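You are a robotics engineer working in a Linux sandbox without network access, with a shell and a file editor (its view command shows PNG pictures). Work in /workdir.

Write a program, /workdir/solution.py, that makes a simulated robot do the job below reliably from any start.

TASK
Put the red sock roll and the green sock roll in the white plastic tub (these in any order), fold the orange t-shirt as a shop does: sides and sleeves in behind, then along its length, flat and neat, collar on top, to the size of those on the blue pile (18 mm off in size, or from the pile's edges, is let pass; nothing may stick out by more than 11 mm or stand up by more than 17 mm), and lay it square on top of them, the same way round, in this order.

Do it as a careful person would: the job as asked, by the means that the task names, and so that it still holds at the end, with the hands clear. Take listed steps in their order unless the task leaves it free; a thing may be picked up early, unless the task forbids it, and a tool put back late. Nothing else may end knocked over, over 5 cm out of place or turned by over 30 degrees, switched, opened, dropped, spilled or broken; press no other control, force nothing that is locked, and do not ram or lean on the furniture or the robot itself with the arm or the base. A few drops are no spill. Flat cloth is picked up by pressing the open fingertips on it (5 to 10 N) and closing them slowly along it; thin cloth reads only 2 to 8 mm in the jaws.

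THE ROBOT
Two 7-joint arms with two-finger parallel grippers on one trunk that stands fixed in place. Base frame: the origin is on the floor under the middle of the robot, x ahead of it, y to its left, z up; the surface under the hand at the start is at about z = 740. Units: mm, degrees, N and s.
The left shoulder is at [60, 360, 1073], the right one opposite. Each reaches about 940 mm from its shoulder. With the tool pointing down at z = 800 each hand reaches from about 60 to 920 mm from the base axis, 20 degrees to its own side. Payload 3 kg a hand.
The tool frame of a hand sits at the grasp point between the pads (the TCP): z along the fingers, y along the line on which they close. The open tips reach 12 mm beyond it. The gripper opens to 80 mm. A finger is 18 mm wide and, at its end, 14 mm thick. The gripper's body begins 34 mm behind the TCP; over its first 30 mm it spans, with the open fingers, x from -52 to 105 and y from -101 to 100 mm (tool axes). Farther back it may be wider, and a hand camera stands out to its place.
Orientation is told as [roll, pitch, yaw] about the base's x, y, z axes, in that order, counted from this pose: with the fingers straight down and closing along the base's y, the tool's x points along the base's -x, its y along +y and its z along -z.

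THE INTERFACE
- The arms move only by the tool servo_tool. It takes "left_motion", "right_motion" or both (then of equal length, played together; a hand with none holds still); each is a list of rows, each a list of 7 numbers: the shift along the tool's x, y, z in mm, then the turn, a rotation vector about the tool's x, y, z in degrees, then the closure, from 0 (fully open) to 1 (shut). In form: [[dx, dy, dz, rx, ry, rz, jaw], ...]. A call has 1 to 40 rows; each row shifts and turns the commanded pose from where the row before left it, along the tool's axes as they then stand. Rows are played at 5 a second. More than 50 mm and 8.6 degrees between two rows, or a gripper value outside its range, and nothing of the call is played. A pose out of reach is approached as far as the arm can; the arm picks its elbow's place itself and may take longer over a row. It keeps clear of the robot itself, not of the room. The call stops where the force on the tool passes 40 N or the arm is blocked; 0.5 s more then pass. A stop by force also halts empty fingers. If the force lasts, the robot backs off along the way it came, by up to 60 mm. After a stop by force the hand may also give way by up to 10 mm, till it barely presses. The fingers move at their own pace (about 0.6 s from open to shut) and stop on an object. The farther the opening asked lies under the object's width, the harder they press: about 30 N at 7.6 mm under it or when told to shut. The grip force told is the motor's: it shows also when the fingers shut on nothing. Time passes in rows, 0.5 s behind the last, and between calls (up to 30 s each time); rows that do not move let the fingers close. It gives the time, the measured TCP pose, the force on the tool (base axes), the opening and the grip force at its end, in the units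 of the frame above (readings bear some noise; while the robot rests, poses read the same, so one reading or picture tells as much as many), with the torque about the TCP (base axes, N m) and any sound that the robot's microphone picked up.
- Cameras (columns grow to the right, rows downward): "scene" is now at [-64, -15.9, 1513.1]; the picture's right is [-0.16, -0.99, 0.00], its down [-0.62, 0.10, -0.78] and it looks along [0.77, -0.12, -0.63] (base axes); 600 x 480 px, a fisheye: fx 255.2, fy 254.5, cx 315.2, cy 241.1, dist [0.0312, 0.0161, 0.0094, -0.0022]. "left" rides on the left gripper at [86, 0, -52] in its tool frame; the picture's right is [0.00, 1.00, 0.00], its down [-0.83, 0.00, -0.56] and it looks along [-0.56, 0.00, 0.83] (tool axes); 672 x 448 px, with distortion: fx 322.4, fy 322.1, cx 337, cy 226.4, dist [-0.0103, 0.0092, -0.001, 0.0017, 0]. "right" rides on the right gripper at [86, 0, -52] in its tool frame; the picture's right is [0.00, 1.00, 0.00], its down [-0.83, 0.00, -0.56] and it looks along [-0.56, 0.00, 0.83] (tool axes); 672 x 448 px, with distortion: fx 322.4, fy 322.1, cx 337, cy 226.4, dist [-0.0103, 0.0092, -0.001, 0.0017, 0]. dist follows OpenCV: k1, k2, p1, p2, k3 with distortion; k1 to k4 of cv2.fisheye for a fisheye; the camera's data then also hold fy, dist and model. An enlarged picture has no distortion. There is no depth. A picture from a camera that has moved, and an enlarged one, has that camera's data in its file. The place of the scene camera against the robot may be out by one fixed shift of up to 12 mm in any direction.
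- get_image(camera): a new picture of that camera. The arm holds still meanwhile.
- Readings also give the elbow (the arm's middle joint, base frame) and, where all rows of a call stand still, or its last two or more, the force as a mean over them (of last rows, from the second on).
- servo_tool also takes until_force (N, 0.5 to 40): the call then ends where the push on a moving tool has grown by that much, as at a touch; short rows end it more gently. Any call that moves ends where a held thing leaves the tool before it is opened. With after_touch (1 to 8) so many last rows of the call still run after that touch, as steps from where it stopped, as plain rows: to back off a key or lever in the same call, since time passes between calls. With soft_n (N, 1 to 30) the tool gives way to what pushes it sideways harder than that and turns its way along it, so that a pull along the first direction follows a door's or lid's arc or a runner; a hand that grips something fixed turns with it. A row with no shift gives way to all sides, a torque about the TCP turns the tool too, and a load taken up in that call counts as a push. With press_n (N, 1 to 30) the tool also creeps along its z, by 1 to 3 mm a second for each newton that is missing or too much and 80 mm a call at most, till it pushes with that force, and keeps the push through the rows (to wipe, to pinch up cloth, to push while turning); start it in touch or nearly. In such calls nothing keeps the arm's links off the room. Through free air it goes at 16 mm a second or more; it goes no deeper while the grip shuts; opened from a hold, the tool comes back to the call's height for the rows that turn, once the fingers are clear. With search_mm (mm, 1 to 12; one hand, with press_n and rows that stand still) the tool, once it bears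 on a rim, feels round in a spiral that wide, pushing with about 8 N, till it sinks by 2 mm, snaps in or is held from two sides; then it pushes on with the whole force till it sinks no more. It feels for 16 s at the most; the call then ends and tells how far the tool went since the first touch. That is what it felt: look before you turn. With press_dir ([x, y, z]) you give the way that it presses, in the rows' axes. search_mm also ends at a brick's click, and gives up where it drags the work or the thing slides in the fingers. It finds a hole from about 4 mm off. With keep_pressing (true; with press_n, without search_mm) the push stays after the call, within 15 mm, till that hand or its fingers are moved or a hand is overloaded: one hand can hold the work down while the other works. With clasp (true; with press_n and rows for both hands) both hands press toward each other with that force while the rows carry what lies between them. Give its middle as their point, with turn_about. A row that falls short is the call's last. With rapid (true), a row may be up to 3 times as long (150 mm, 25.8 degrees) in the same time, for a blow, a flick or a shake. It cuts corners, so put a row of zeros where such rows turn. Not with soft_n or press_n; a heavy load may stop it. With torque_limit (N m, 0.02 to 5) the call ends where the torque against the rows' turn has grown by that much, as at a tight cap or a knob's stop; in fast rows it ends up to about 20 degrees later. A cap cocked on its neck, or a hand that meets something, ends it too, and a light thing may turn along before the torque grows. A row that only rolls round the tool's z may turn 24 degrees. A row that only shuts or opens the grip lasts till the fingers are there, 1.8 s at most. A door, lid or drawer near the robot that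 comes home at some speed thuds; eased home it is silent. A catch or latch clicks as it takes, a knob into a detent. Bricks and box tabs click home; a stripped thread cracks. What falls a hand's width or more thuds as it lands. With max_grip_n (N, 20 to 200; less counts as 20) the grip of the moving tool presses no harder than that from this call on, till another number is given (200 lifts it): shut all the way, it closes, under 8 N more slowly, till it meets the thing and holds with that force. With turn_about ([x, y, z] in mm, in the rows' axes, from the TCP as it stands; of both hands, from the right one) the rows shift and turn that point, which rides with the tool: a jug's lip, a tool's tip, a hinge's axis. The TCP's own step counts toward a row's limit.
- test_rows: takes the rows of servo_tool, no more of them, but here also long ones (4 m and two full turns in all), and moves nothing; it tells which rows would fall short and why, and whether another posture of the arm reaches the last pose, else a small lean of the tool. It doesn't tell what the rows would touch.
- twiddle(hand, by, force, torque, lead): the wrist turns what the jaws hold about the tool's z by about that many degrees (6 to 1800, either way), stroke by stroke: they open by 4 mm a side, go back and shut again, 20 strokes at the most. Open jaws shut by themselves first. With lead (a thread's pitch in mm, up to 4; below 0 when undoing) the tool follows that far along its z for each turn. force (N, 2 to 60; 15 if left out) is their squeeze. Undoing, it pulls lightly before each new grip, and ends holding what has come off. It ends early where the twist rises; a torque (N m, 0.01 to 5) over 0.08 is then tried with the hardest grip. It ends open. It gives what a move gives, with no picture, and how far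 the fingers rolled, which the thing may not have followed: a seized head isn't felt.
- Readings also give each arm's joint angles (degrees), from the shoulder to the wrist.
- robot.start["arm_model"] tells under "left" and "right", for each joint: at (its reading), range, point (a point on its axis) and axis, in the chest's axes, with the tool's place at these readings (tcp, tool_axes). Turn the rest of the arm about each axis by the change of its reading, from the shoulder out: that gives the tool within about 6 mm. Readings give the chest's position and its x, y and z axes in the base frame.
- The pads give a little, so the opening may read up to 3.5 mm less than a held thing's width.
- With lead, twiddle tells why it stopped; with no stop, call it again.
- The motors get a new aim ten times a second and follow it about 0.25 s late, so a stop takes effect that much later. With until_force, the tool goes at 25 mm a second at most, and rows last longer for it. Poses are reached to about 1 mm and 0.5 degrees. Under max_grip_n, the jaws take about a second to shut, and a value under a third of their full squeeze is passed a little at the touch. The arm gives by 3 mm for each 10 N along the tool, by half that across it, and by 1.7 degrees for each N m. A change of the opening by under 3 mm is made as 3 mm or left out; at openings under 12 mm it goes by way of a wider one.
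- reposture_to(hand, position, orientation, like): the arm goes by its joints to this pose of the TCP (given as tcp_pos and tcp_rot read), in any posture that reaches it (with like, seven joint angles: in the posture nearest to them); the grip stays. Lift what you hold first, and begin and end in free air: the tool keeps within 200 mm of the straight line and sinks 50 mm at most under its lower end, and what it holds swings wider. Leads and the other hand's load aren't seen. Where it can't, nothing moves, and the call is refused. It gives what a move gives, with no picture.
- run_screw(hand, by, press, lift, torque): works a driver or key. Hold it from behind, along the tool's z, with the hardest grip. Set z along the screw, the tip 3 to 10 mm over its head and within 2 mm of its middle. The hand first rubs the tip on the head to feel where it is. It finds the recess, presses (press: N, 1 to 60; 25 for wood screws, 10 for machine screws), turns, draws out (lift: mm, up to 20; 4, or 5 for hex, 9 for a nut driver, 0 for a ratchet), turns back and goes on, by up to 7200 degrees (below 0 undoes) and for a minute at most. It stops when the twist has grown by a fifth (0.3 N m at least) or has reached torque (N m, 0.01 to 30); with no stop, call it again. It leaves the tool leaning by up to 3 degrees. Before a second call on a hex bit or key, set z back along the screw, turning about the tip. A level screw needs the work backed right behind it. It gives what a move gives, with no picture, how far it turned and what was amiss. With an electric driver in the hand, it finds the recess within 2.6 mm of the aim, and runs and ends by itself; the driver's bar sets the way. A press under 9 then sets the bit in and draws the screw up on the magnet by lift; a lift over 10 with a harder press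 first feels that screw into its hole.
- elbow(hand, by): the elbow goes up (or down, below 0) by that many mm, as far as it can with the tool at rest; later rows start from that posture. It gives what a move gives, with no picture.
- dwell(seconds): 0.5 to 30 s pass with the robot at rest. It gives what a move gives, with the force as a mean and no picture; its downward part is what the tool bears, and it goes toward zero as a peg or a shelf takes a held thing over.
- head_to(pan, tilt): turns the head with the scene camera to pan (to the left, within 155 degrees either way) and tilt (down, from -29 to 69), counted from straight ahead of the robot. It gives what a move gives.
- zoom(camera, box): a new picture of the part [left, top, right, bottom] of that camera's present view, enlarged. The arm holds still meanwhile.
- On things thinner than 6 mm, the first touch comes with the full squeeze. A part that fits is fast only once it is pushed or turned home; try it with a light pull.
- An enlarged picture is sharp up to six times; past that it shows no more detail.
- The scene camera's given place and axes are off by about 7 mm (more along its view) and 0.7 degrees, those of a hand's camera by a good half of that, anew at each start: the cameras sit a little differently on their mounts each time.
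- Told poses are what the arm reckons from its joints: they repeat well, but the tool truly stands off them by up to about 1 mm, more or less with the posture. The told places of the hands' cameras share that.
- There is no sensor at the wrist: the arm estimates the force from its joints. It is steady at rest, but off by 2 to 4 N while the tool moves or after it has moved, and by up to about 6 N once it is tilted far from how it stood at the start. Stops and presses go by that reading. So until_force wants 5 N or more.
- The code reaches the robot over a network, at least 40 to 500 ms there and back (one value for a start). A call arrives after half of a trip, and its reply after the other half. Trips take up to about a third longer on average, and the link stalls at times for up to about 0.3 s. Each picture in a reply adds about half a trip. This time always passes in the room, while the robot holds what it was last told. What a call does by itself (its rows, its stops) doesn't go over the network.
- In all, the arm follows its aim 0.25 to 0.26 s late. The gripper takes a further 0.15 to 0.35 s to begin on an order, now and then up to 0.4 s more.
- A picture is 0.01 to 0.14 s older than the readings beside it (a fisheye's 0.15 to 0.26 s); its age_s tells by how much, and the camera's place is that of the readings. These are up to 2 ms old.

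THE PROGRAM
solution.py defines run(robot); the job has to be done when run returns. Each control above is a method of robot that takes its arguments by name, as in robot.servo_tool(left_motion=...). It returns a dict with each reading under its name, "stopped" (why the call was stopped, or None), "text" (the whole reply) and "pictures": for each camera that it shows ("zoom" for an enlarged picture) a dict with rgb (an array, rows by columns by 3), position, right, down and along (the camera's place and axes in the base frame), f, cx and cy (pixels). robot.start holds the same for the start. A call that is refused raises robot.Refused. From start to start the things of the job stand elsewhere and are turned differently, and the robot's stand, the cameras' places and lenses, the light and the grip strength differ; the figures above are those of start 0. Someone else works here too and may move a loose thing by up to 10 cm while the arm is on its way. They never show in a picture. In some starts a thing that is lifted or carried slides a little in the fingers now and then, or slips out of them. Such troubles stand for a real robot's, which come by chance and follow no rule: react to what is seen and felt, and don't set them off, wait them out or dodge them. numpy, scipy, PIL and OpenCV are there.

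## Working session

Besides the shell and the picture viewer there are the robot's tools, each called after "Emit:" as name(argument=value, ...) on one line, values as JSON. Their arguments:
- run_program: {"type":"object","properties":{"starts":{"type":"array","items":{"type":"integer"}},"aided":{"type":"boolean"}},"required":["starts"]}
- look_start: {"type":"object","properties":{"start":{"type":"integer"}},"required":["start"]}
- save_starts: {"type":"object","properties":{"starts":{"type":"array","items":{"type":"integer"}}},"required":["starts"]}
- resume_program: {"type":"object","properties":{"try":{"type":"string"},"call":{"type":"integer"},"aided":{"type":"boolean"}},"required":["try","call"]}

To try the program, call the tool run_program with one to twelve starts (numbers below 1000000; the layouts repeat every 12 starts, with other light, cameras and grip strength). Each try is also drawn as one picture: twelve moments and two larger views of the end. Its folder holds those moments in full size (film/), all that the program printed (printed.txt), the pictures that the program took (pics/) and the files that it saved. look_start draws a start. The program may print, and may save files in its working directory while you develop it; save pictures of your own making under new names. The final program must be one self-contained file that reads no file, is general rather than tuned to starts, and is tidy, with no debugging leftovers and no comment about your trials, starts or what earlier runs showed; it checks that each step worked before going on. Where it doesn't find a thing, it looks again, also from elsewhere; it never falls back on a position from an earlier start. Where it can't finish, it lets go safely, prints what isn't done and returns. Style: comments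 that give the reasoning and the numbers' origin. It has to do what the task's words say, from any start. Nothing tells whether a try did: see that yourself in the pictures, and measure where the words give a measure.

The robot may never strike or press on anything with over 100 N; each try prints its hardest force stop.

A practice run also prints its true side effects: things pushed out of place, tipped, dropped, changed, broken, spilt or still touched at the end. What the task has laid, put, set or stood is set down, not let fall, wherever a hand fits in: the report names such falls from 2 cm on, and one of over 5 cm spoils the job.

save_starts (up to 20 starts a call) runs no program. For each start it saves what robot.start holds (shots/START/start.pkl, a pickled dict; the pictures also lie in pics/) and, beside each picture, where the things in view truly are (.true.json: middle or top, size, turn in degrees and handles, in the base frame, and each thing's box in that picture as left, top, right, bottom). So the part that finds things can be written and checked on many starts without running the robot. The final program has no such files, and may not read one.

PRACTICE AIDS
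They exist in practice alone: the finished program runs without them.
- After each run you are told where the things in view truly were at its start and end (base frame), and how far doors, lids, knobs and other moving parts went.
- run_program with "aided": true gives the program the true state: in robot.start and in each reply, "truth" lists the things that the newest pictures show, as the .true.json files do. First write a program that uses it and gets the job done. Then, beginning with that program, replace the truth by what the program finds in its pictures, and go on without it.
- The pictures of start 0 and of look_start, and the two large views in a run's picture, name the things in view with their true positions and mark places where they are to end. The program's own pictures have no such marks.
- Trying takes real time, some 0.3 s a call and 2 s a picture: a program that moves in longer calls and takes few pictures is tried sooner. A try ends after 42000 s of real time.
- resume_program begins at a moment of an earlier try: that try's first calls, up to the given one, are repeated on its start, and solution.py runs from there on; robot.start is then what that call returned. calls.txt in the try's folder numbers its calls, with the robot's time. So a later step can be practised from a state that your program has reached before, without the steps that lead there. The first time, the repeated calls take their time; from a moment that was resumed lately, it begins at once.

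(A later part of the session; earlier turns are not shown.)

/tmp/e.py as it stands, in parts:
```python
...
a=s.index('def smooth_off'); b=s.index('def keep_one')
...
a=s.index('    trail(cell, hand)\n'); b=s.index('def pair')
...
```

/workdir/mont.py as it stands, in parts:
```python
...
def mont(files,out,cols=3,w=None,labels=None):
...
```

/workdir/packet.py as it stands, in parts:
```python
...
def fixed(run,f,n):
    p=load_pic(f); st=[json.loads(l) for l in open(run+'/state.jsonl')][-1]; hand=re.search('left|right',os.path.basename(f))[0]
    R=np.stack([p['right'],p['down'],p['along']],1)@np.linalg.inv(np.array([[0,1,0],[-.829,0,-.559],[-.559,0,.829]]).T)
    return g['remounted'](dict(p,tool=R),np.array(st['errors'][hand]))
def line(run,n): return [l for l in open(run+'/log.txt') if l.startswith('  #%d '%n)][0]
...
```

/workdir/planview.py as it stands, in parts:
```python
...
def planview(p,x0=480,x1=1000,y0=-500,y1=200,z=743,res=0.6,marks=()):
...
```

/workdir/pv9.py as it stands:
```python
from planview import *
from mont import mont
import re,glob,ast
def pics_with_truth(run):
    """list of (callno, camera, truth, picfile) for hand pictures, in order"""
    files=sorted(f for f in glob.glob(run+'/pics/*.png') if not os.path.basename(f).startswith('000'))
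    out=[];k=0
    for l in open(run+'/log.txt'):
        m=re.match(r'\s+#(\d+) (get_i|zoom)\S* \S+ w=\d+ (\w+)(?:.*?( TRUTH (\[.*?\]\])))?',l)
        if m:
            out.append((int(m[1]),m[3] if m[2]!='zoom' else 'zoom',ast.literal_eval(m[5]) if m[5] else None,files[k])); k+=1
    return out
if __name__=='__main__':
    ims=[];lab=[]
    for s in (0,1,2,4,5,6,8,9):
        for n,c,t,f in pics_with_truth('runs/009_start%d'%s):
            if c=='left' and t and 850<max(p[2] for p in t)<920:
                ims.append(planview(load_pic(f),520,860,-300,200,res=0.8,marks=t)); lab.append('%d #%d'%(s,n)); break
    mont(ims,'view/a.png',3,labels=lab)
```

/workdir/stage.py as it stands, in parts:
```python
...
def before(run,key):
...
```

```bash
cd /workdir && cat src/x13.py src/spy.py src/starts.py build.sh stage.py show.py packet.py fake.py
```

```text
def note(what, *a):
    print(what, *[("[%s %.1f m%.1f]" % (x.origin, x.turn, x.misfit)) if isinstance(x, Lie) else "[%s %.1f %.0fx%.0f]" % (x.middle, x.turn, x.length, x.width) if isinstance(x, Box) else str(np.round(x, 3 if np.size(x) == 1 else 0).tolist()) for x in a])

def which(robot):
    return min(STARTS, key=lambda n: np.linalg.norm(np.array(STARTS[n]) - np.r_[robot.start["left_tcp_pos"], robot.start["right_tcp_pos"]]))

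def inspect(cell, name):
    pile = cell.boxes[name]
    sight = look(cell, "right", pile.middle[1], pile.top + 14)
    note("stacked", box_round(sight.points, 0).turned_like(pile.turn), pile)
    cell.travel(right=pose(pile.middle + (-150, 0), TABLE + 130, 0, OPEN, (25, 0))); cell.picture("right")
    cell.travel(right=pose(pile.middle + (-20, -190), TABLE + 130, 90, OPEN, (0, 25))); cell.picture("right")

def run(robot):
    global SHOULDER_DEPTH, SHOULDER_PINCH, ARCH, STROKE, NOSE_PINCH, NOSE_LIFT
    cell = Cell(robot); arms = cell.arms
    n = which(robot)
    SHOULDER_DEPTH, SHOULDER_PINCH = ((10.0, 38.0), (4.0, 30.0))[n % 2]; STROKE = (0.0, 22.0)[n // 2 % 2]
    NOSE_PINCH, NOSE_LIFT, ARCH = ((40.0, 125.0, 150.0), (30.0, 100.0, 120.0), (50.0, 125.0, 175.0))[n // 4]
    print("variant", n, SHOULDER_DEPTH, SHOULDER_PINCH, STROKE, NOSE_PINCH, NOSE_LIFT, ARCH)
    try:
        cell.survey()
        put_socks_away(cell)
        empty_basket(cell)
        make_room(cell); note("room", cell.boxes["basket"], cell.boxes["pile"], cell.lane)
        fold_and_stack(cell, 2)
        cell.travel(left=cell.parked("left"))
        inspect(cell, "pile")
    except (Trouble, Lost) as t:
        print("TROUBLE", t); peek(cell)
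        return
    try:
        put_back(cell); note("back", *cell.boxes.values(), *cell.home.values())
        inspect(cell, "full pile")
    except Trouble as t:
        print("TROUBLE", t)


import time as _time, json as _json
_LOG = open("log.txt", "a"); _ST = open("state.jsonl", "a")
def print(*a):
    _LOG.write(" ".join(str(x) for x in a) + "\n"); _LOG.flush()
np.set_printoptions(precision=1, suppress=True, linewidth=200)
PEEK = globals().get("PEEK", False)
_CELL = []
_init = Cell.__init__
def _init2(self, robot):
    _init(self, robot); _CELL.append(self)
Cell.__init__ = _init2
def _box(b): return [list(map(float, b.middle)), float(b.turn), float(b.length), float(b.width), float(b.top)]
def _dump(n):
    if _CELL:
        c = _CELL[-1]
        _ST.write(_json.dumps(dict(n=n, errors={h: list(map(float, e)) for h, e in c.errors.items()}, boxes={k: _box(b) for k, b in c.boxes.items()},
            home={k: _box(b) for k, b in getattr(c, "home", {}).items()}, front=None if c.front is None else float(c.front), left_edge=float(min(c.left_edge, 9999)), lane=float(getattr(c, "lane", 0) or 0), hem=float(c.hem or 0),
            yaw={h: float(v) for h, v in c.arms.yaw.items()}, opening={h: float(v) for h, v in c.arms.opening.items()})) + "\n"); _ST.flush()
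def restore(robot, s):
    c = Cell(robot); c.errors = {h: np.array(e) for h, e in s["errors"].items()}; c.boxes = {k: Box(*b) for k, b in s["boxes"].items()}
    c.home = {k: Box(*b) for k, b in s["home"].items()}; c.front = c.arms.front = s["front"]; c.left_edge = s.get("left_edge", 9999); c.lane = s["lane"]; c.hem = s["hem"]; c.arms.yaw = s["yaw"]; c.arms.opening = s["opening"]
    robot._n = s["n"]
    return c
def peek(cell, box=(165, 70, 465, 370)):
    cell.robot.zoom(camera="scene", box=list(box))
class Spy:
    def __init__(self, robot):
        self._r = robot; self.start = robot.start; self.Refused = robot.Refused; self._t = robot.start["time"]; self._n = 0; self._w = _time.time()
    def __getattr__(self, name):
        def call(**k):
            _dump(self._n)
            r = getattr(self._r, name)(**k); self._n += 1
            s = "  #%d %s t=%.1f(+%.1f) w=%.0f" % (self._n, name[:5], r.get("time", self._t), r.get("time", self._t) - self._t, _time.time() - self._w); self._t = r.get("time", self._t)
            if name == "servo_tool":
                s += " %dr " % len(k.get("left_motion") or k.get("right_motion")) + " ".join(n for n in k if "motion" not in n)
                for h in HANDS:
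                    if h + "_motion" in k:
                        s += " %s%s%s w%.1f F%s" % (h[0].upper(), np.round(r[h + "_tcp_pos"]).astype(int), np.round(r[h + "_tcp_rot"]).astype(int), r[h + "_width"], np.round(r[h + "_ft_force"]).astype(int)) + " e%s" % np.round(r[h + "_elbow"]).astype(int)
                s += " " + " ".join(l[:170] for l in r["text"].split("\n") if not l.startswith(("time", "left_", "right_", "chest", "head", "left joints", "right joints", "truth", "stops so far")))
            elif name in ("elbow", "reposture_to"):
                h = k["hand"]; s += " %s %s%s e%s q%s " % (h, np.round(r[h + "_tcp_pos"]).astype(int), np.round(r[h + "_tcp_rot"]).astype(int), np.round(r[h + "_elbow"]).astype(int), np.round(r[h + "_joint angles"]).astype(int))
                s += " ".join(l[:170] for l in r["text"].split("\n") if not l.startswith(("time", "left_", "right_", "chest", "head", "left joints", "right joints", "truth", "stops so far")))
            elif name in ("get_image", "zoom"):
                s += " " + k["camera"]
                for t in r.get("truth") or []:
                    if "orange" in t.get("name", "") and t["lies_open"] != 0.19: s += " TRUTH %s top %d open %.2f" % (np.array(t["own_corners"] + [t["neck"]]).astype(int).tolist(), t["top_z"], t["lies_open"]) + (" CORNERS %s" % np.array(t["corners"]).astype(int).tolist() if t["lies_open"] < 0.65 else "")
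                    if "blue" in t.get("name", "") and t["centre"][2] > 765: s += " BLUE %s %s" % (t["centre"][:2], t["yaw"])
            print(s)
            if PEEK and name == "servo_tool" and not set(k) & {"press_n"} and any(0.8 < r[h + "_width"] < 14 and r[h + "_tcp_pos"][2] > 880 for h in HANDS):
                self.zoom(camera="scene", box=[165, 70, 465, 370])
            return r
        return call
_run = run
def run(robot):
    spy = Spy(robot)
    try:
        if robot.start['time'] == 0 and globals().get("HEAD", True): spy.head_to(pan=3, tilt=35)
        _run(spy)
    except Exception:
        import traceback; print(traceback.format_exc()); raise
    finally:
        _dump(spy._n)
STARTS = {0: [545.5, 212.6, 1009.0, 554.6, -268.7, 1054.1], 1: [491.5, 246.2, 1016.5, 484.8, -238.6, 1046.6], 2: [630.7, 153.4, 1027.9, 520.1, -386.0, 1070.1], 3: [590.6, 192.9, 1078.1, 453.2, -250.1, 1059.1], 4: [509.1, 160.0, 1071.2, 579.6, -391.1, 1039.8], 5: [488.6, 231.0, 1041.3, 514.2, -210.0, 1103.0], 6: [494.9, 312.0, 1102.9, 586.3, -130.0, 1047.1], 7: [632.7, 236.1, 1012.6, 591.1, -218.1, 1082.3], 8: [531.1, 284.5, 1080.6, 539.8, -138.9, 1001.5], 9: [496.2, 163.3, 1031.3, 526.0, -207.1, 1048.0], 10: [457.5, 251.2, 1060.6, 390.0, -619.2, 1037.3], 11: [524.5, 148.6, 1073.9, 549.4, -300.8, 1090.0], 12: [485.4, 258.2, 1062.3, 611.2, -235.1, 1056.7], 13: [604.5, 237.2, 1019.7, 591.6, -205.0, 1027.5], 14: [566.4, 95.6, 1105.5, 583.3, -332.5, 1013.5], 15: [643.2, 238.5, 1067.3, 522.7, -262.2, 1103.9], 16: [516.0, 186.2, 1020.0, 610.3, -277.3, 1012.6], 17: [582.9, 203.3, 1080.1, 572.1, -347.0, 1093.2], 18: [421.1, 352.2, 1103.4, 573.2, -154.5, 1096.7], 19: [582.4, 236.3, 1067.0, 575.2, -223.7, 1081.9]}
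#!/bin/sh
# build.sh tail.py [more]  -> dev solution with logging
cd /workdir; cat src/[a-y]_*.py "$@" src/spy.py > solution.py; python3 -m py_compile solution.py
"""python3 stage.py RUN key starts... : plan views of the picture logged just before the note line `key`"""
from pv9 import *
import sys
def before(run,key):
    pics=pics_with_truth(run); last=None; out=[]; k=0
    for l in open(run+'/log.txt'):
        m=re.match(r'\s+#(\d+) (get_i|zoom)',l)
        if m:
            if m[2]=='get_i': last=pics[k]
            k+=1
        elif l.startswith(key): out.append(last)
    return out
if __name__=='__main__':
    ims=[];lab=[]
    for s in sys.argv[3:]:
        for n,c,t,f in before('runs/%s_start%s'%(sys.argv[1],s),sys.argv[2]):
            ims.append(planview(load_pic(f),480,980,-200,440,res=1.0,marks=t or ())); lab.append('s%s #%d'%(s,n))
    mont(ims,'view/a.png',3,labels=lab)
from pv9 import *
import sys
def show(run,first=0,last=999,cols=2,out='view/a.png',res=0.9,box=(470,960,-230,430)):
    ims=[];lab=[]
    for n,c,t,f in pics_with_truth('runs/'+run):
        if not first<=n<=last: continue
        if c in('zoom','scene'):
            im=Image.open(f).convert('RGB'); h=int((box[1]-box[0])/res); ims.append(np.array(im.resize((int(im.width*h/im.height),h))))
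        else: ims.append(planview(load_pic(f),*box,res=res,marks=t or ()))
        lab.append('%s #%d %s'%(run,n,c))
    return ims,lab
if __name__=='__main__':
    ims,lab=show(sys.argv[1],*map(int,sys.argv[2:4])); mont(ims,'view/a.png',3 if len(ims)>4 else 2,labels=lab)
"""python3 packet.py RUN starts... : plan of the packet on the pile"""
from stage import *
import json
def fixed(run,f,n):
    p=load_pic(f); st=[json.loads(l) for l in open(run+'/state.jsonl')][-1]; hand=re.search('left|right',os.path.basename(f))[0]
    R=np.stack([p['right'],p['down'],p['along']],1)@np.linalg.inv(np.array([[0,1,0],[-.829,0,-.559],[-.559,0,.829]]).T)
    return g['remounted'](dict(p,tool=R),np.array(st['errors'][hand]))
def line(run,n): return [l for l in open(run+'/log.txt') if l.startswith('  #%d '%n)][0]
if __name__=='__main__':
    ims=[];lab=[]
    for s in sys.argv[2:]:
        run='runs/%s_start%s'%(sys.argv[1],s)
        for n,c,t,f in before(run,'packet'):
            l=line(run,n); m=re.search(r'BLUE (\[.*?\]) (\S+)',l); c0=ast.literal_eval(m[1]) if m else [668,-250]
            im=planview(fixed(run,f,n),c0[0]-150,c0[0]+170,c0[1]-160,c0[1]+160,z=792,res=0.7,marks=t or ())
            if m:
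                b=g['Box'](c0,float(m[2]),215,244,0).corners(); cv2.polylines(im,[np.c_[(c0[1]+160-b[:,1])/0.7,(c0[0]+170-b[:,0])/0.7].astype(np.int32)],True,(255,0,0),1)
            tz=re.search(r'top (\d+)',l); ims.append(im); lab.append('s%s top %s'%(s,tz[1] if tz else ''))
    mont(ims,'view/a.png',4,labels=lab)
"""kinematic stand-in for the robot, with drawn pictures: checks code paths and reach only"""
import sys, glob, pickle, numpy as np, cv2, kin
from scipy.spatial.transform import Rotation as Rot
from layouts import L
def load(tail):
    g={}; src=''.join(open(f).read() for f in sorted(glob.glob('/workdir/src/[a-y]_*.py')))+(open('/workdir/src/starts.py').read()+open(tail).read() if tail else '')
    open('/tmp/sol.py','w').write(src); exec(compile(src,'/tmp/sol.py','exec'),g); return g
DOWN=np.diag([-1.,1,-1])
class Fake:
    class Refused(Exception): pass
    def __init__(s,g,n,ik=True):
        s.g=g; s.start=pickle.load(open(f'/workdir/shots/{n}/start.pkl','rb')); s.ik=ik
        s.p={h:np.array(s.start[h+'_tcp_pos'],float) for h in('left','right')}; s.R={h:DOWN.copy() for h in s.p}; s.w={h:80. for h in s.p}; s.q={h:None for h in s.p}
        B=g['Box']; l=dict(L[n]); l.setdefault('pile',(678,-334,-90))
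        s.box={'pile':B(l['pile'][:2],l['pile'][2]+90,226,205,781),'basket':B(l['basket'][:2],l['basket'][2]+90,310,234,800),'tub':B(l['tub'][:2],l['tub'][2],182,129,785)}
        s.edge=l['pile'][1]+910; s.shirt=s.box['basket'].middle+np.array([[-90,-70],[90,-70],[90,70],[-90,70]]); s.z=780; s.t=0; s.grip=4.0
    def reply(s):
        r={'stopped':None,'text':'','time':s.t}
        for h in s.p:
            r[h+'_tcp_pos']=s.p[h].copy(); r[h+'_tcp_rot']=Rot.from_matrix(s.R[h]@DOWN).as_euler('xyz',degrees=True); r[h+'_width']=s.w[h]; r[h+'_ft_force']=[0,0,0]; r[h+'_elbow']=[0,0,0]
        return r
    def servo_tool(s,left_motion=None,right_motion=None,**k):
        M={h:m for h,m in(('left',left_motion),('right',right_motion)) if m}; n=len(next(iter(M.values()))); assert n<=40 and all(len(m)==n for m in M.values())
        for i in range(n):
            for h,m in M.items():
                r=np.array(m[i]); assert np.linalg.norm(r[:3])<=50 and np.linalg.norm(r[3:6])<=8.6,(h,r)
                s.p[h]=s.p[h]+s.R[h]@r[:3]; s.R[h]=s.R[h]@Rot.from_rotvec(r[3:6],degrees=True).as_matrix(); s.w[h]=max(80*(1-r[6]),s.grip)
                if s.ik and np.abs(r[:6]).max()>0.01:
                    s.q[h],e,a,_=kin.ik(h,s.p[h],s.R[h],s.q[h],it=22)
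                    if e>3 or a>2: print('  !! IK',h,np.round(s.p[h]),np.round(Rot.from_matrix(s.R[h]@DOWN).as_euler('xyz',degrees=True)),'err %.0f %.0f'%(e,a),np.round(s.q[h]))
                P=s.p[h]+s.g['BODY']@s.R[h].T
                c=min([P[P[:,0]>520,2].min(initial=999)-740]+[np.maximum(b.gap(P),P[:,2]-b.top).min() for b in s.box.values()])
                if c<3: print('  !! body',h,np.round(s.p[h]),'%.0f'%c)
            d=np.linalg.norm(s.p['left']-s.p['right'])
            if d<250 and not getattr(s,'close',0): print('  !! hands %.0f'%d,np.round(s.p['left']),np.round(s.p['right']))
        s.t+=n*0.2+1.0
        return s.reply()
    def elbow(s,**k): return s.reply()
    def reposture_to(s,**k): return s.reply()
    def get_image(s,camera):
        R=s.R[camera]; pic=dict(position=s.p[camera]+R@[86,0,-52],right=R@[0,1,0],down=R@[-.829,0,-.559],along=R@[-.559,0,.829],f=322.,cx=337.,cy=226.)
        im=np.full((448,672,3),60,np.uint8)
        def poly(P,z,c):
            P=np.asarray(P,float); P=np.vstack([np.linspace(a,b,12) for a,b in zip(P,np.roll(P,-1,0))]); Q=np.c_[P,np.full(len(P),z)]
            Q=Q[(Q-pic['position'])@pic['along']>20]
            if len(Q)>2: cv2.fillPoly(im,[np.round(np.clip(np.stack(s.g['project'](pic,Q),1),-5000,5000)*16).astype(np.int32)],c,cv2.LINE_AA,4)
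        poly([[530,s.edge],[1370,s.edge],[1370,s.edge-1200],[530,s.edge-1200]],740,(160,128,92))
        for n,c in(('pile',(70,92,122)),('basket',(130,128,120)),('tub',(190,188,176))):
            for z in np.linspace(745,s.box[n].top,5): poly(s.box[n].corners(),z,c)
        poly(s.shirt,s.z,(210,143,66)); pic['rgb']=im; s.last=im
        return dict(s.reply(),pictures={camera:pic})
def stage(g,f):
    half=g['NECK']+g['SHOULDER']+g['CUFF']+[(187,200),(180,260),(180,g['LENGTH'])]; full=np.array(half+g['mirrored'](half),float); Lie=g['Lie']
    def after(name,fn,before=None):
        old=g[name]
        def new(*a,**k):
            print('>>',name,'t=%.0f'%f.t)
            if before: before(*a)
            r=old(*a,**k); fn(*a); return r
        g[name]=new
    def put(P,z=743): f.shirt=P; f.z=z
    g['mount_errors']=lambda p:{h:np.zeros(6) for h in f.p}; g['put_socks_away']=lambda c:c.find('tub','right')
    y=f.box['basket'].middle[1]-117
    oc=g['carry']
    def carry(cell,*l,**k):
        if f.z==780: put(np.array([[650,y-330],[740,y-200],[700,y-60],[580,y-100]]))
        return oc(cell,*l,**k)
    g['carry']=carry
    after('take_end',lambda *a:0,lambda *a:put(np.array([[690,130],[700,-50],[600,-200],[590,0]])))
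    after('lay_diagonal',lambda c,y:put(Lie((612,y-142),38).at(full)))
    after('spread',lambda c,lead,fur:put(Lie((745,c.lane-257),88).at(np.clip(full,(-999,0),(130,999))) if lead else Lie((808,c.lane-250),95).at(np.clip(full,(-999,0),(107,999)))))
    after('fold_near_side',lambda c,*a:put(Lie((653,c.hem-485),90).at(np.clip(full,(-105,0),(105,999)))))
    after('fold_in_half',lambda c:(put(g['Box']((653,c.hem-118),90,236,210,0).corners(),754),setattr(f,'close',0)),lambda *a:setattr(f,'close',1))
    after('draw_onto_pile',lambda *a:(put(f.box['pile'].corners(),795),setattr(f,'close',0)),lambda *a:setattr(f,'close',1))
    g['Sight'].ring=lambda s,lie:0.08 if lie.turn<92 else 0.0; g['peek']=lambda *a:0
    sl=g['Cell'].push
    def push(self,name,hand,contact,places):
        goal=places[-1]; print('>> push',name,np.round(goal.middle),'%.0f'%goal.turn,'t=%.0f'%f.t); full=name; name=name.split()[-1]
        keep=f.box.pop(name); fd=self.find
        def find(*a): 
            if name=='pile' and f.z>790: f.shirt=keep.moved(goal.middle,goal.turn).corners()
            f.box[name]=keep.moved(goal.middle,goal.turn); del self.find; return fd(*a)
        self.find=find; return sl(self,full,hand,contact,places)
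    g['Cell'].push=push
if __name__=='__main__':
    np.set_printoptions(precision=1,suppress=True,linewidth=200)
    for n in map(int,sys.argv[2:]):
        print('=====',n); g=load(sys.argv[1] if sys.argv[1]!='-' else None); f=Fake(g,n); stage(g,f)
        try: g['run'](f)
        except KeyError as e: print('KeyError',e); cv2.imwrite('/workdir/view/m.png',f.last[...,::-1])
        print('t=%.0f'%f.t)
```

```bash
cd /workdir && for s in 0 1 2 3 4 5 6 7 8 9 10 11; do echo "=== $s"; grep -vE "^  #" runs/018_start$s/log.txt | cut -c1-330; done
```

```text
=== 0
variant 0 10.0 38.0 0.0 40.0 125.0 150.0
TROUBLE the sock rolls are not both in the tub
=== 1
variant 1 4.0 30.0 0.0 40.0 125.0 150.0
room [[1048.8  323.2] 0.0 315x234] [[ 681.8 -418.3] 10.3 230x206] 135.5
sleeve [[608.  -84.3] 39.9 m1.9] [[531.9 221.1] -11.9 m5.2]
spread [[ 756.3 -120.7] 85.5 m1.2] [[1062.4 -179.4] 86.1 m6.5] 496.02 0.09600000083446503
TROUBLE the shirt does not lie open
=== 2
variant 2 10.0 38.0 22.0 40.0 125.0 150.0
room [[1047.2  219.8] 0.0 315x234] [[ 680.9 -527.6] -6.3 231x205] 130.0
sleeve [[ 624.5 -103.7] 42.1 m1.1] [[541.3 216.8] -12.9 m4.4]
spread [[ 753.2 -123.9] 88.5 m0.9] [[ 728.3 -139.9] 78.0 m1.3] 426.64 0.09700000286102295
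spread [[ 821.3 -131.7] 97.1 m1.3] [[ 805.9 -130.3] 94.6 m0.6] 434.564 0.008999999612569809
far fold [93.0, 60.0] [97.0, 466.0] [[906.2 -60.7] 95.9 m0.0] 140.424 54.295 [[ 823.1 -129. ] 98.4 m1.4]
strip [[665.2 131.4] 90.6 502x184] [-87.0, -87.0] [88.0, 89.0] [176.0, 176.0] 224.907
shoulders [[84.0, 25.0], [-84.0, 28.0]]
packet [[668.1 264.4] 91.0 251x185] [-91.0, -86.0] [90.0, 85.0] [181.0, 171.0] [[-124.0, 99.0], [-125.0, 100.0], [-123.0, 101.0], [-118.0, 103.0], [-112.0, 106.0]]
pile [[ 670.7 -107.8] 92.2 232x208]
packet [[668.5 263.2] 90.0 249x184] [-90.0, -88.0] [90.0, 83.0] [180.0, 171.0] [[-124.0, 99.0], [-124.0, 100.0], [-122.0, 102.0], [-116.0, 106.0], [-110.0, 108.0]]
TROUBLE a move was cut short: stopped in row 4 (left hand): the arm was blocked (arm near the other arm); the commanded pose is now the measured one
=== 3
variant 3 4.0 30.0 22.0 40.0 125.0 150.0
room [[1046.5  295.5] 0.0 314x236] [[ 690.6 -427.4] 1.6 231x208] 135.5
sleeve [[607.1 -91.6] 39.0 m1.8] [[542.  238.9] -16.8 m5.1]
spread [[ 748.7 -116.9] 86.9 m1.2] [[ 683.5 -149.2] 68.5 m0.9] 411.153 0.09600000083446503
spread [[ 822.3 -126.6] 99.7 m1.4] [[943.1 -44. ] 124.2 m3.6] 404.909 0.008999999612569809
spread [[ 835.1 -132.1] 104.2 m1.8] [[ 839.4 -126. ] 102.7 m1.5] 434.865 0.07999999821186066
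spread [[ 816.2 -120.6] 96.2 m2.0] [[ 813.2 -121. ] 96.2 m1.1] 427.086 0.012000000104308128
far fold [93.0, 60.0] [97.0, 465.0] [[902.4 -50.8] 96.0 m0.0] 139.581 55.37 [[ 818.7 -120.9] 96.6 m1.5]
strip [[665.  140.2] 91.4 492x184] [-88.0, -86.0] [88.0, 90.0] [176.0, 176.0] 227.635
shoulders [[84.0, 13.0], [-84.0, 21.0]]
TROUBLE a move with the shirt was cut short: stopped in row 1 (left hand): the arm was blocked (forearm on the other arm); the commanded pose is now the measured one
=== 4
variant 4 10.0 38.0 0.0 30.0 100.0 120.0
room [[1046.5  258.7] 0.0 313x234] [[ 674.9 -482.6] -5.0 232x208] 135.5
sleeve [[607.2 -96.5] 41.5 m2.3] [[624.1 225.9] -77.5 m5.6]
spread [[ 753.5 -119.8] 88.8 m0.8] [[ 722.  -140.4] 77.1 m1.1] 422.872 0.09799999743700027
spread [[ 816.8 -125.6] 96.5 m1.4] [[ 800.4 -125.4] 94.2 m0.6] 433.019 0.009999999776482582
far fold [91.0, 60.0] [96.0, 467.0] [[900.3 -55.7] 95.3 m0.0] 138.182 54.15 [[ 817.7 -123.8] 97.4 m1.5]
strip [[664.8 136.7] 90.8 498x184] [-87.0, -89.0] [89.0, 89.0] [177.0, 178.0] 225.638
shoulders [[85.0, 23.0], [-83.0, 28.0]]
packet [[668.8 276.7] 92.6 250x184] [-90.0, -87.0] [90.0, 88.0] [181.0, 175.0] [[-120.0, 106.0], [-121.0, 106.0], [-123.0, 105.0], [-123.0, 110.0], [-119.0, 112.0]]
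pile [[ 688.3 -103.8] 93.7 231x209]
packet [[668.1 276.8] 92.0 249x185] [-89.0, -87.0] [91.0, 88.0] [181.0, 175.0] [[-120.0, 105.0], [-121.0, 105.0], [-123.0, 106.0], [-122.0, 111.0], [-118.0, 113.0]]
TROUBLE a move was cut short: out of reach
=== 5
variant 5 4.0 30.0 0.0 30.0 100.0 120.0
room [[1046.5  253.5] 0.0 314x236] [[ 680.6 -413.8] 3.4 231x208] 135.5
sleeve [[622.3 -84.9] 39.4 m0.9] [[554.4 242.3] -16.0 m4.4]
spread [[ 749.  -111.1] 80.3 m1.1] [[ 771.4 -124.1] 79.4 m0.9] 420.694 0.09799999743700027
spread [[ 820.3 -119.4] 92.4 m1.2] [[901.  -82.3] 106.6 m2.3] 421.114 0.013000000268220901
far fold [82.0, 60.0] [91.0, 422.0] [[899.8 -56.1] 94.5 m0.0] 125.201 54.19 [[ 818.9 -119.6] 92.3 m0.9]
strip [[660.1 145.4] 91.6 490x197] [-81.0, -91.0] [91.0, 95.0] [172.0, 186.0] 237.876
shoulders [[89.0, 19.0], [-79.0, 35.0]]
packet [[658.1 299.9] 97.6 255x204] [-87.0, -103.0] [101.0, 97.0] [188.0, 199.0] [[-116.0, 127.0], [-117.0, 123.0], [-122.0, 119.0], [-126.0, 112.0], [-126.0, 107.0]]
pile [[703.9 -72.9] 101.7 231x207]
packet [[658.1 300.4] 97.1 255x205] [-85.0, -104.0] [101.0, 97.0] [187.0, 201.0] [[-117.0, 125.0], [-118.0, 122.0], [-122.0, 118.0], [-126.0, 111.0], [-127.0, 107.0]]
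TROUBLE the right hand cannot reach [767. 201. 782.]
=== 6
variant 6 10.0 38.0 22.0 30.0 100.0 120.0
room [[1048.  465.] 0.0 310x232] [[ 691. -420.] 0.0 230x206] 187.533
sleeve [[629.9 -97.2] 42.6 m1.3] [[544.1 225.2] -12.7 m4.5]
spread [[760.2 -55.1] 87.8 m1.5] [[744.2 -70.7] 80.1 m1.5] 423.898 0.0989999994635582
spread [[821.2 -74.1] 97.2 m1.1] [[804.  -75.9] 94.9 m0.8] 431.364 0.009999999776482582
far fold [88.0, 60.0] [99.0, 469.0] [[900.8  -3.6] 95.4 m0.0] 135.8 56.584 [[823.  -72.7] 98.0 m1.3]
strip [[667.  140.1] 92.2 488x188] [-91.0, -92.0] [89.0, 89.0] [180.0, 181.0] 231.411
shoulders [[83.0, 26.0], [-85.0, 30.0]]
packet [[662.4 278.5] 92.7 247x186] [-93.0, -88.0] [92.0, 90.0] [184.0, 178.0] [[-121.0, 110.0], [-122.0, 113.0], [-122.0, 119.0], [-117.0, 117.0], [-114.0, 119.0]]
pile [[675.2 -82.6] 94.8 232x206]
packet [[662.3 278.7] 93.6 247x186] [-94.0, -87.0] [90.0, 92.0] [184.0, 179.0] [[-119.0, 109.0], [-121.0, 114.0], [-122.0, 120.0], [-117.0, 116.0], [-115.0, 117.0]]
TROUBLE a move was cut short: stopped in row 4 (left hand): the arm was blocked (arm near the other arm); the commanded pose is now the measured one
=== 7
variant 7 4.0 30.0 22.0 30.0 100.0 120.0
room [[1047.2  312. ] 0.0 315x236] [[ 693.9 -419.6] 11.8 231x207] 135.5
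sleeve [[607.4 -92.3] 39.9 m1.7] [[533.5 217.8] -13.0 m5.1]
spread [[ 755.5 -122.5] 86.6 m1.4] [[ 714.1 -138.1] 75.0 m1.3] 424.728 0.09799999743700027
spread [[ 819.2 -123.1] 97.3 m1.2] [[ 802.8 -125.4] 94.6 m0.7] 431.479 0.004000000189989805
far fold [91.0, 60.0] [101.0, 471.0] [[901.3 -52. ] 95.0 m0.0] 139.114 58.814 [[ 823.5 -122. ] 98.4 m1.3]
strip [[661.6 141.1] 92.4 501x187] [-91.0, -86.0] [90.0, 91.0] [182.0, 176.0] 221.512
shoulders [[83.0, 16.0], [-85.0, 23.0]]
packet [[659.4 268.1] 92.2 252x190] [-94.0, -88.0] [92.0, 85.0] [187.0, 173.0] [[-122.0, 102.0], [-123.0, 103.0], [-125.0, 108.0], [-119.0, 115.0], [-116.0, 117.0]]
pile [[672.8 -96.7] 97.3 231x208]
packet [[657.8 268.4] 93.4 252x189] [-94.0, -85.0] [93.0, 88.0] [187.0, 172.0] [[-121.0, 102.0], [-122.0, 103.0], [-125.0, 107.0], [-121.0, 113.0], [-118.0, 115.0]]
TROUBLE a move was cut short: out of reach
=== 8
variant 8 10.0 38.0 0.0 50.0 125.0 175.0
room [[1048.8  401.2] 0.0 315x234] [[ 690.9 -421.9] 4.1 233x206] 135.5
sleeve [[611.7 -93.3] 40.8 m1.9] [[528.1 208.6] -9.9 m5.3]
spread [[ 757.3 -118.1] 88.5 m1.7] [[ 677.4 -151.3] 70.5 m0.7] 408.086 0.09700000286102295
spread [[ 811.1 -122.4] 94.9 m1.4] [[ 794.1 -121.5] 92.6 m0.6] 433.268 0.003000000026077032
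far fold [95.0, 60.0] [90.0, 467.0] [[900.6 -54.5] 95.4 m0.0] 140.501 47.705 [[ 811.4 -121.4] 95.4 m1.6]
strip [[660.5 133.8] 90.9 498x189] [-90.0, -88.0] [92.0, 92.0] [182.0, 180.0] 225.48
shoulders [[85.0, 24.0], [-83.0, 28.0]]
packet [[665.5 269.2] 90.0 246x196] [-102.0, -85.0] [93.0, 85.0] [195.0, 170.0] [[-123.0, 104.0], [-123.0, 122.0], [-123.0, 105.0], [-120.0, 105.0], [-118.0, 106.0]]
pile [[658.8 -98.2] 90.0 231x207]
packet [[665.5 268.5] 90.0 244x196] [-102.0, -85.0] [93.0, 87.0] [195.0, 171.0] [[-122.0, 103.0], [-122.0, 122.0], [-122.0, 104.0], [-119.0, 106.0], [-119.0, 107.0]]
TROUBLE a move was cut short: out of reach
=== 9
variant 9 4.0 30.0 0.0 50.0 125.0 175.0
room [[1045.7  317.5] 0.4 314x233] [[ 696.  -433.3] 3.4 230x207] 135.5
sleeve [[627.9 -90.6] 41.9 m0.8] [[544.5 229. ] -12.6 m4.4]
spread [[ 761.3 -105.9] 84.8 m0.9] [[ 736.5 -119.6] 76.2 m1.0] 424.499 0.09799999743700027
spread [[ 818.1 -123.6] 97.0 m1.1] [[ 801.5 -121.7] 94.7 m0.6] 434.904 0.00800000037997961
far fold [93.0, 60.0] [104.0, 466.0] [[902.6 -52.7] 95.1 m0.0] 140.719 62.069 [[ 820.2 -122.3] 97.9 m1.1]
strip [[666.2 135.3] 91.7 497x181] [-89.0, -87.0] [89.0, 87.0] [177.0, 174.0] 227.141
shoulders [[84.0, 19.0], [-84.0, 20.0]]
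packet [[664.  267.8] 90.0 246x188] [-94.0, -83.0] [93.0, 85.0] [186.0, 167.0] [[-117.0, 108.0], [-118.0, 122.0], [-123.0, 110.0], [-123.0, 111.0], [-122.0, 112.0]]
pile [[ 653.3 -101.5] 92.4 231x208]
packet [[664.8 267. ] 90.0 248x186] [-95.0, -83.0] [91.0, 83.0] [186.0, 167.0] [[-116.0, 108.0], [-119.0, 122.0], [-121.0, 110.0], [-122.0, 112.0], [-121.0, 113.0]]
TROUBLE a move was cut short: out of reach
=== 10
variant 10 10.0 38.0 22.0 50.0 125.0 175.0
TROUBLE the sock rolls are not both in the tub
=== 11
variant 11 4.0 30.0 22.0 50.0 125.0 175.0
room [[1047.9  224.7] -0.5 315x235] [[ 677.3 -511.1] 1.9 230x206] 128.5
sleeve [[616.1 -99. ] 42.0 m1.8] [[525.1 198.3] -8.1 m5.1]
spread [[ 747.1 -124.2] 85.6 m1.1] [[ 723.3 -137. ] 76.1 m1.4] 427.542 0.0989999994635582
spread [[ 806.9 -129.9] 95.1 m1.1] [[ 793.1 -128.5] 92.5 m0.7] 434.008 0.012000000104308128
far fold [96.0, 60.0] [96.0, 467.0] [[897.3 -61.6] 94.1 m0.0] 143.332 53.696 [[ 811.4 -128.9] 96.1 m1.3]
strip [[663.7 124.9] 91.1 490x182] [-86.0, -89.0] [89.0, 87.0] [175.0, 176.0] 236.949
shoulders [[85.0, 20.0], [-83.0, 22.0]]
TROUBLE a move was cut short: out of reach
```

```bash
cd /workdir && python3 stage.py 018 strip 2 3 4 5 6 7 8 9 11
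```

```text
(no output)
```

View /workdir/view/a.png

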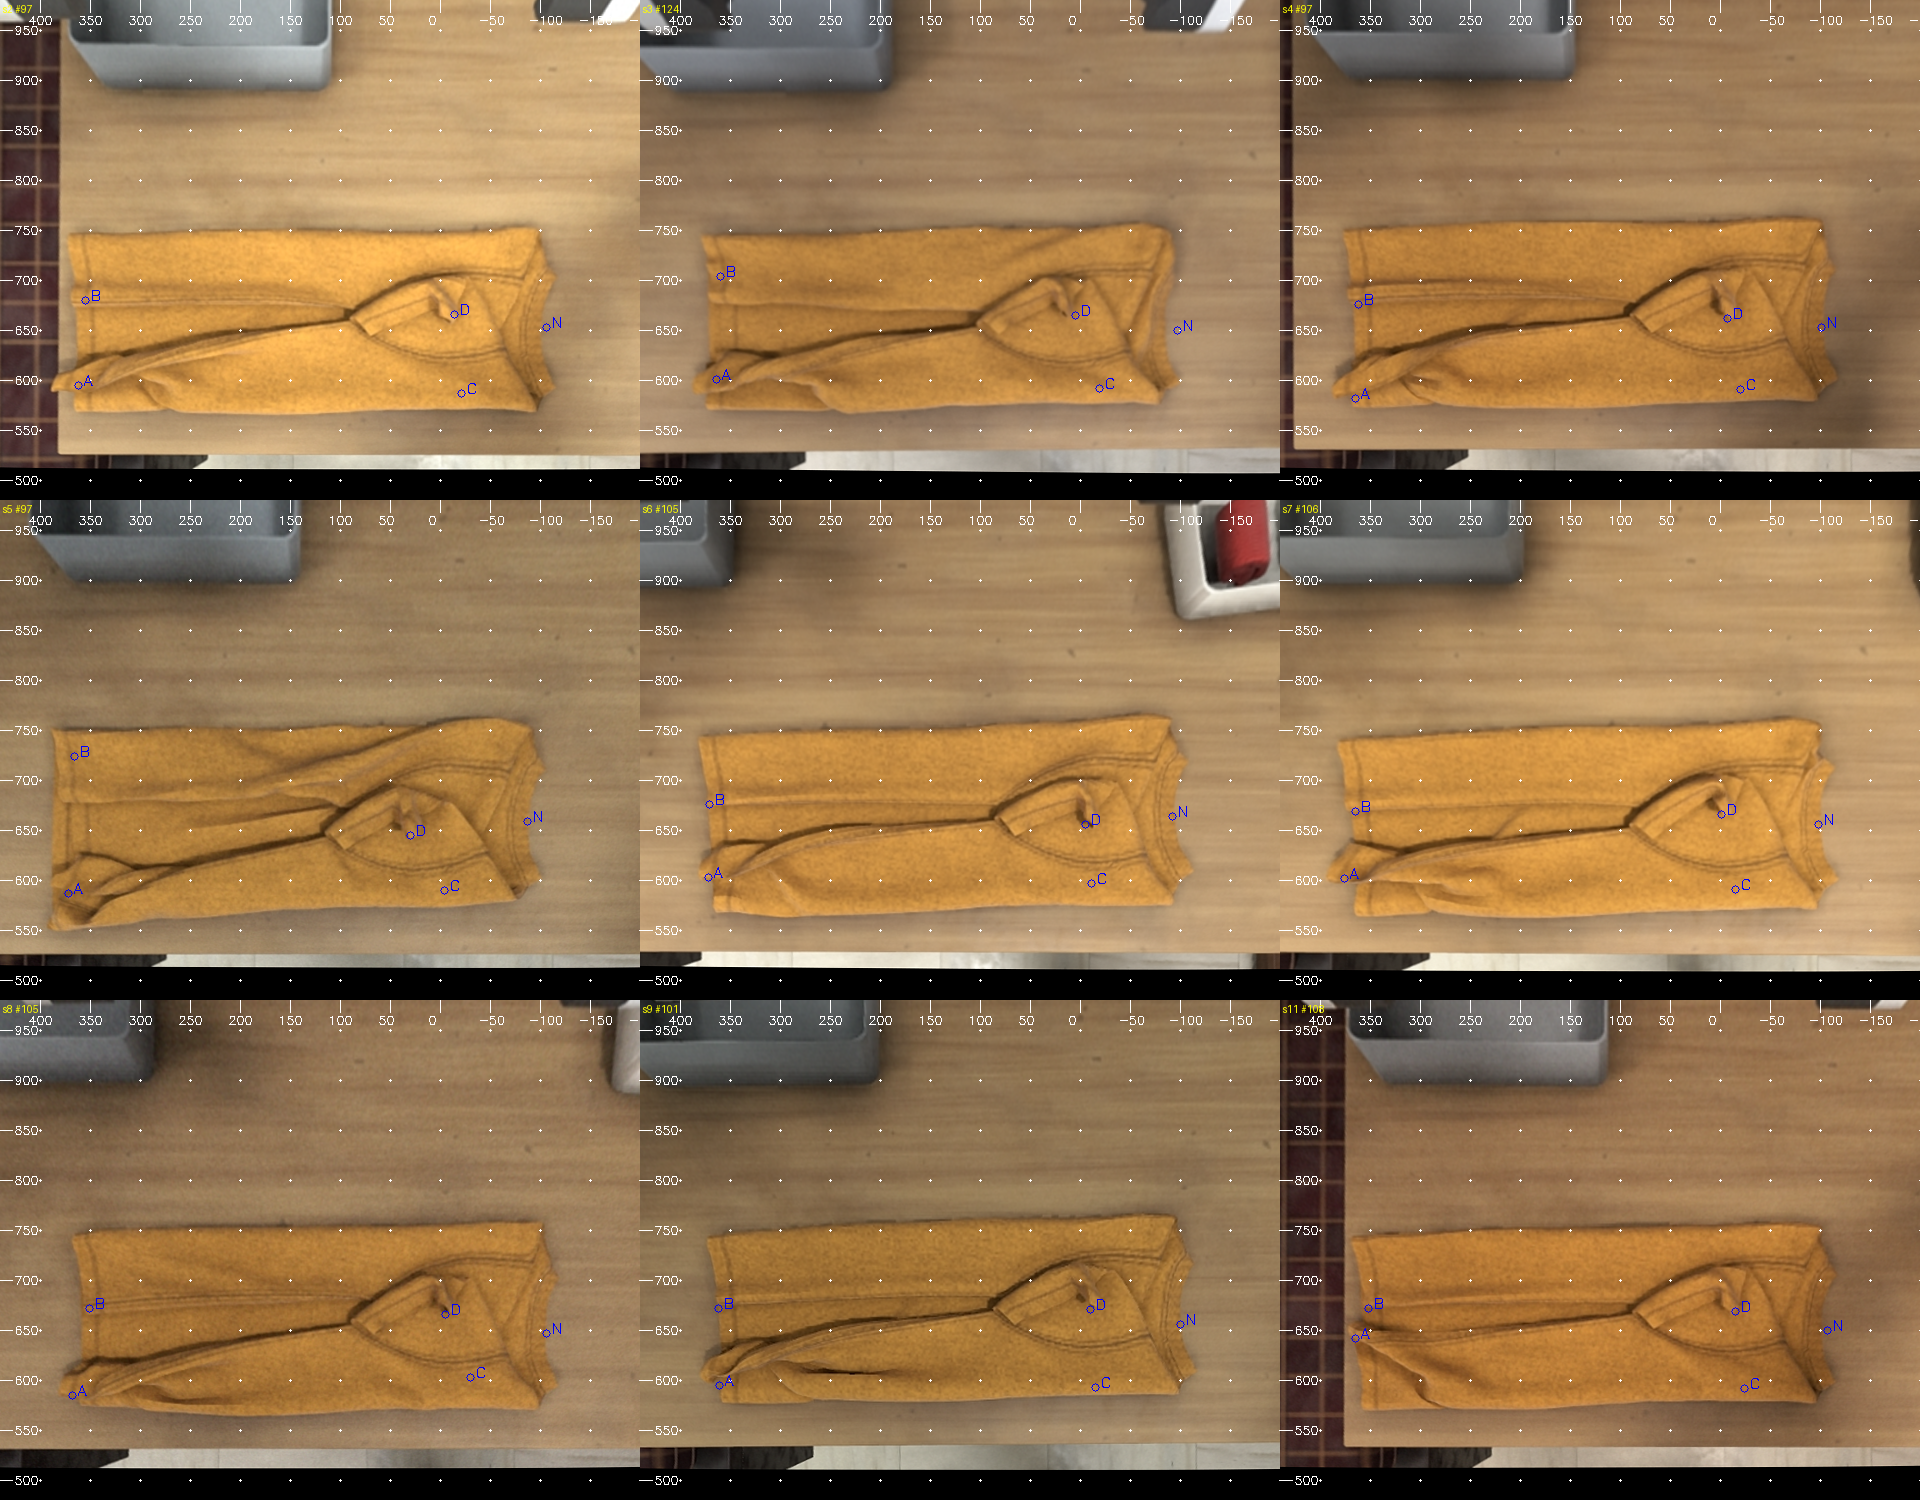

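```bash
cd /workdir && cat > pk.py <<'EOF'
"""python3 pk.py RUN key index x0 x1 y0 y1 res z starts... : close plans of the picture before a note"""
from stage import *
from packet import fixed, line
run0,key,idx=sys.argv[1],sys.argv[2],int(sys.argv[3]); x0,x1,y0,y1,res,z=map(float,sys.argv[4:10])
ims=[];lab=[]
for s in sys.argv[10:]:
    run='runs/%s_start%s'%(run0,s); b=before(run,key)
    if len(b)>idx and b:
        n,c,t,f=b[idx]; tz=re.search(r'top (\d+)',line(run,n))
        ims.append(planview(fixed(run,f,n),x0,x1,y0,y1,z=z,res=res,marks=t or ())); lab.append('s%s #%d top %s'%(s,n,tz[1] if tz else ''))
mont(ims,'view/a.png',4 if len(ims)>6 else 3,labels=lab)
EOF
python3 pk.py 018 packet 0 520 800 110 440 0.7 752 2 4 5 6 7 8 9
```

```text
(no output)
```

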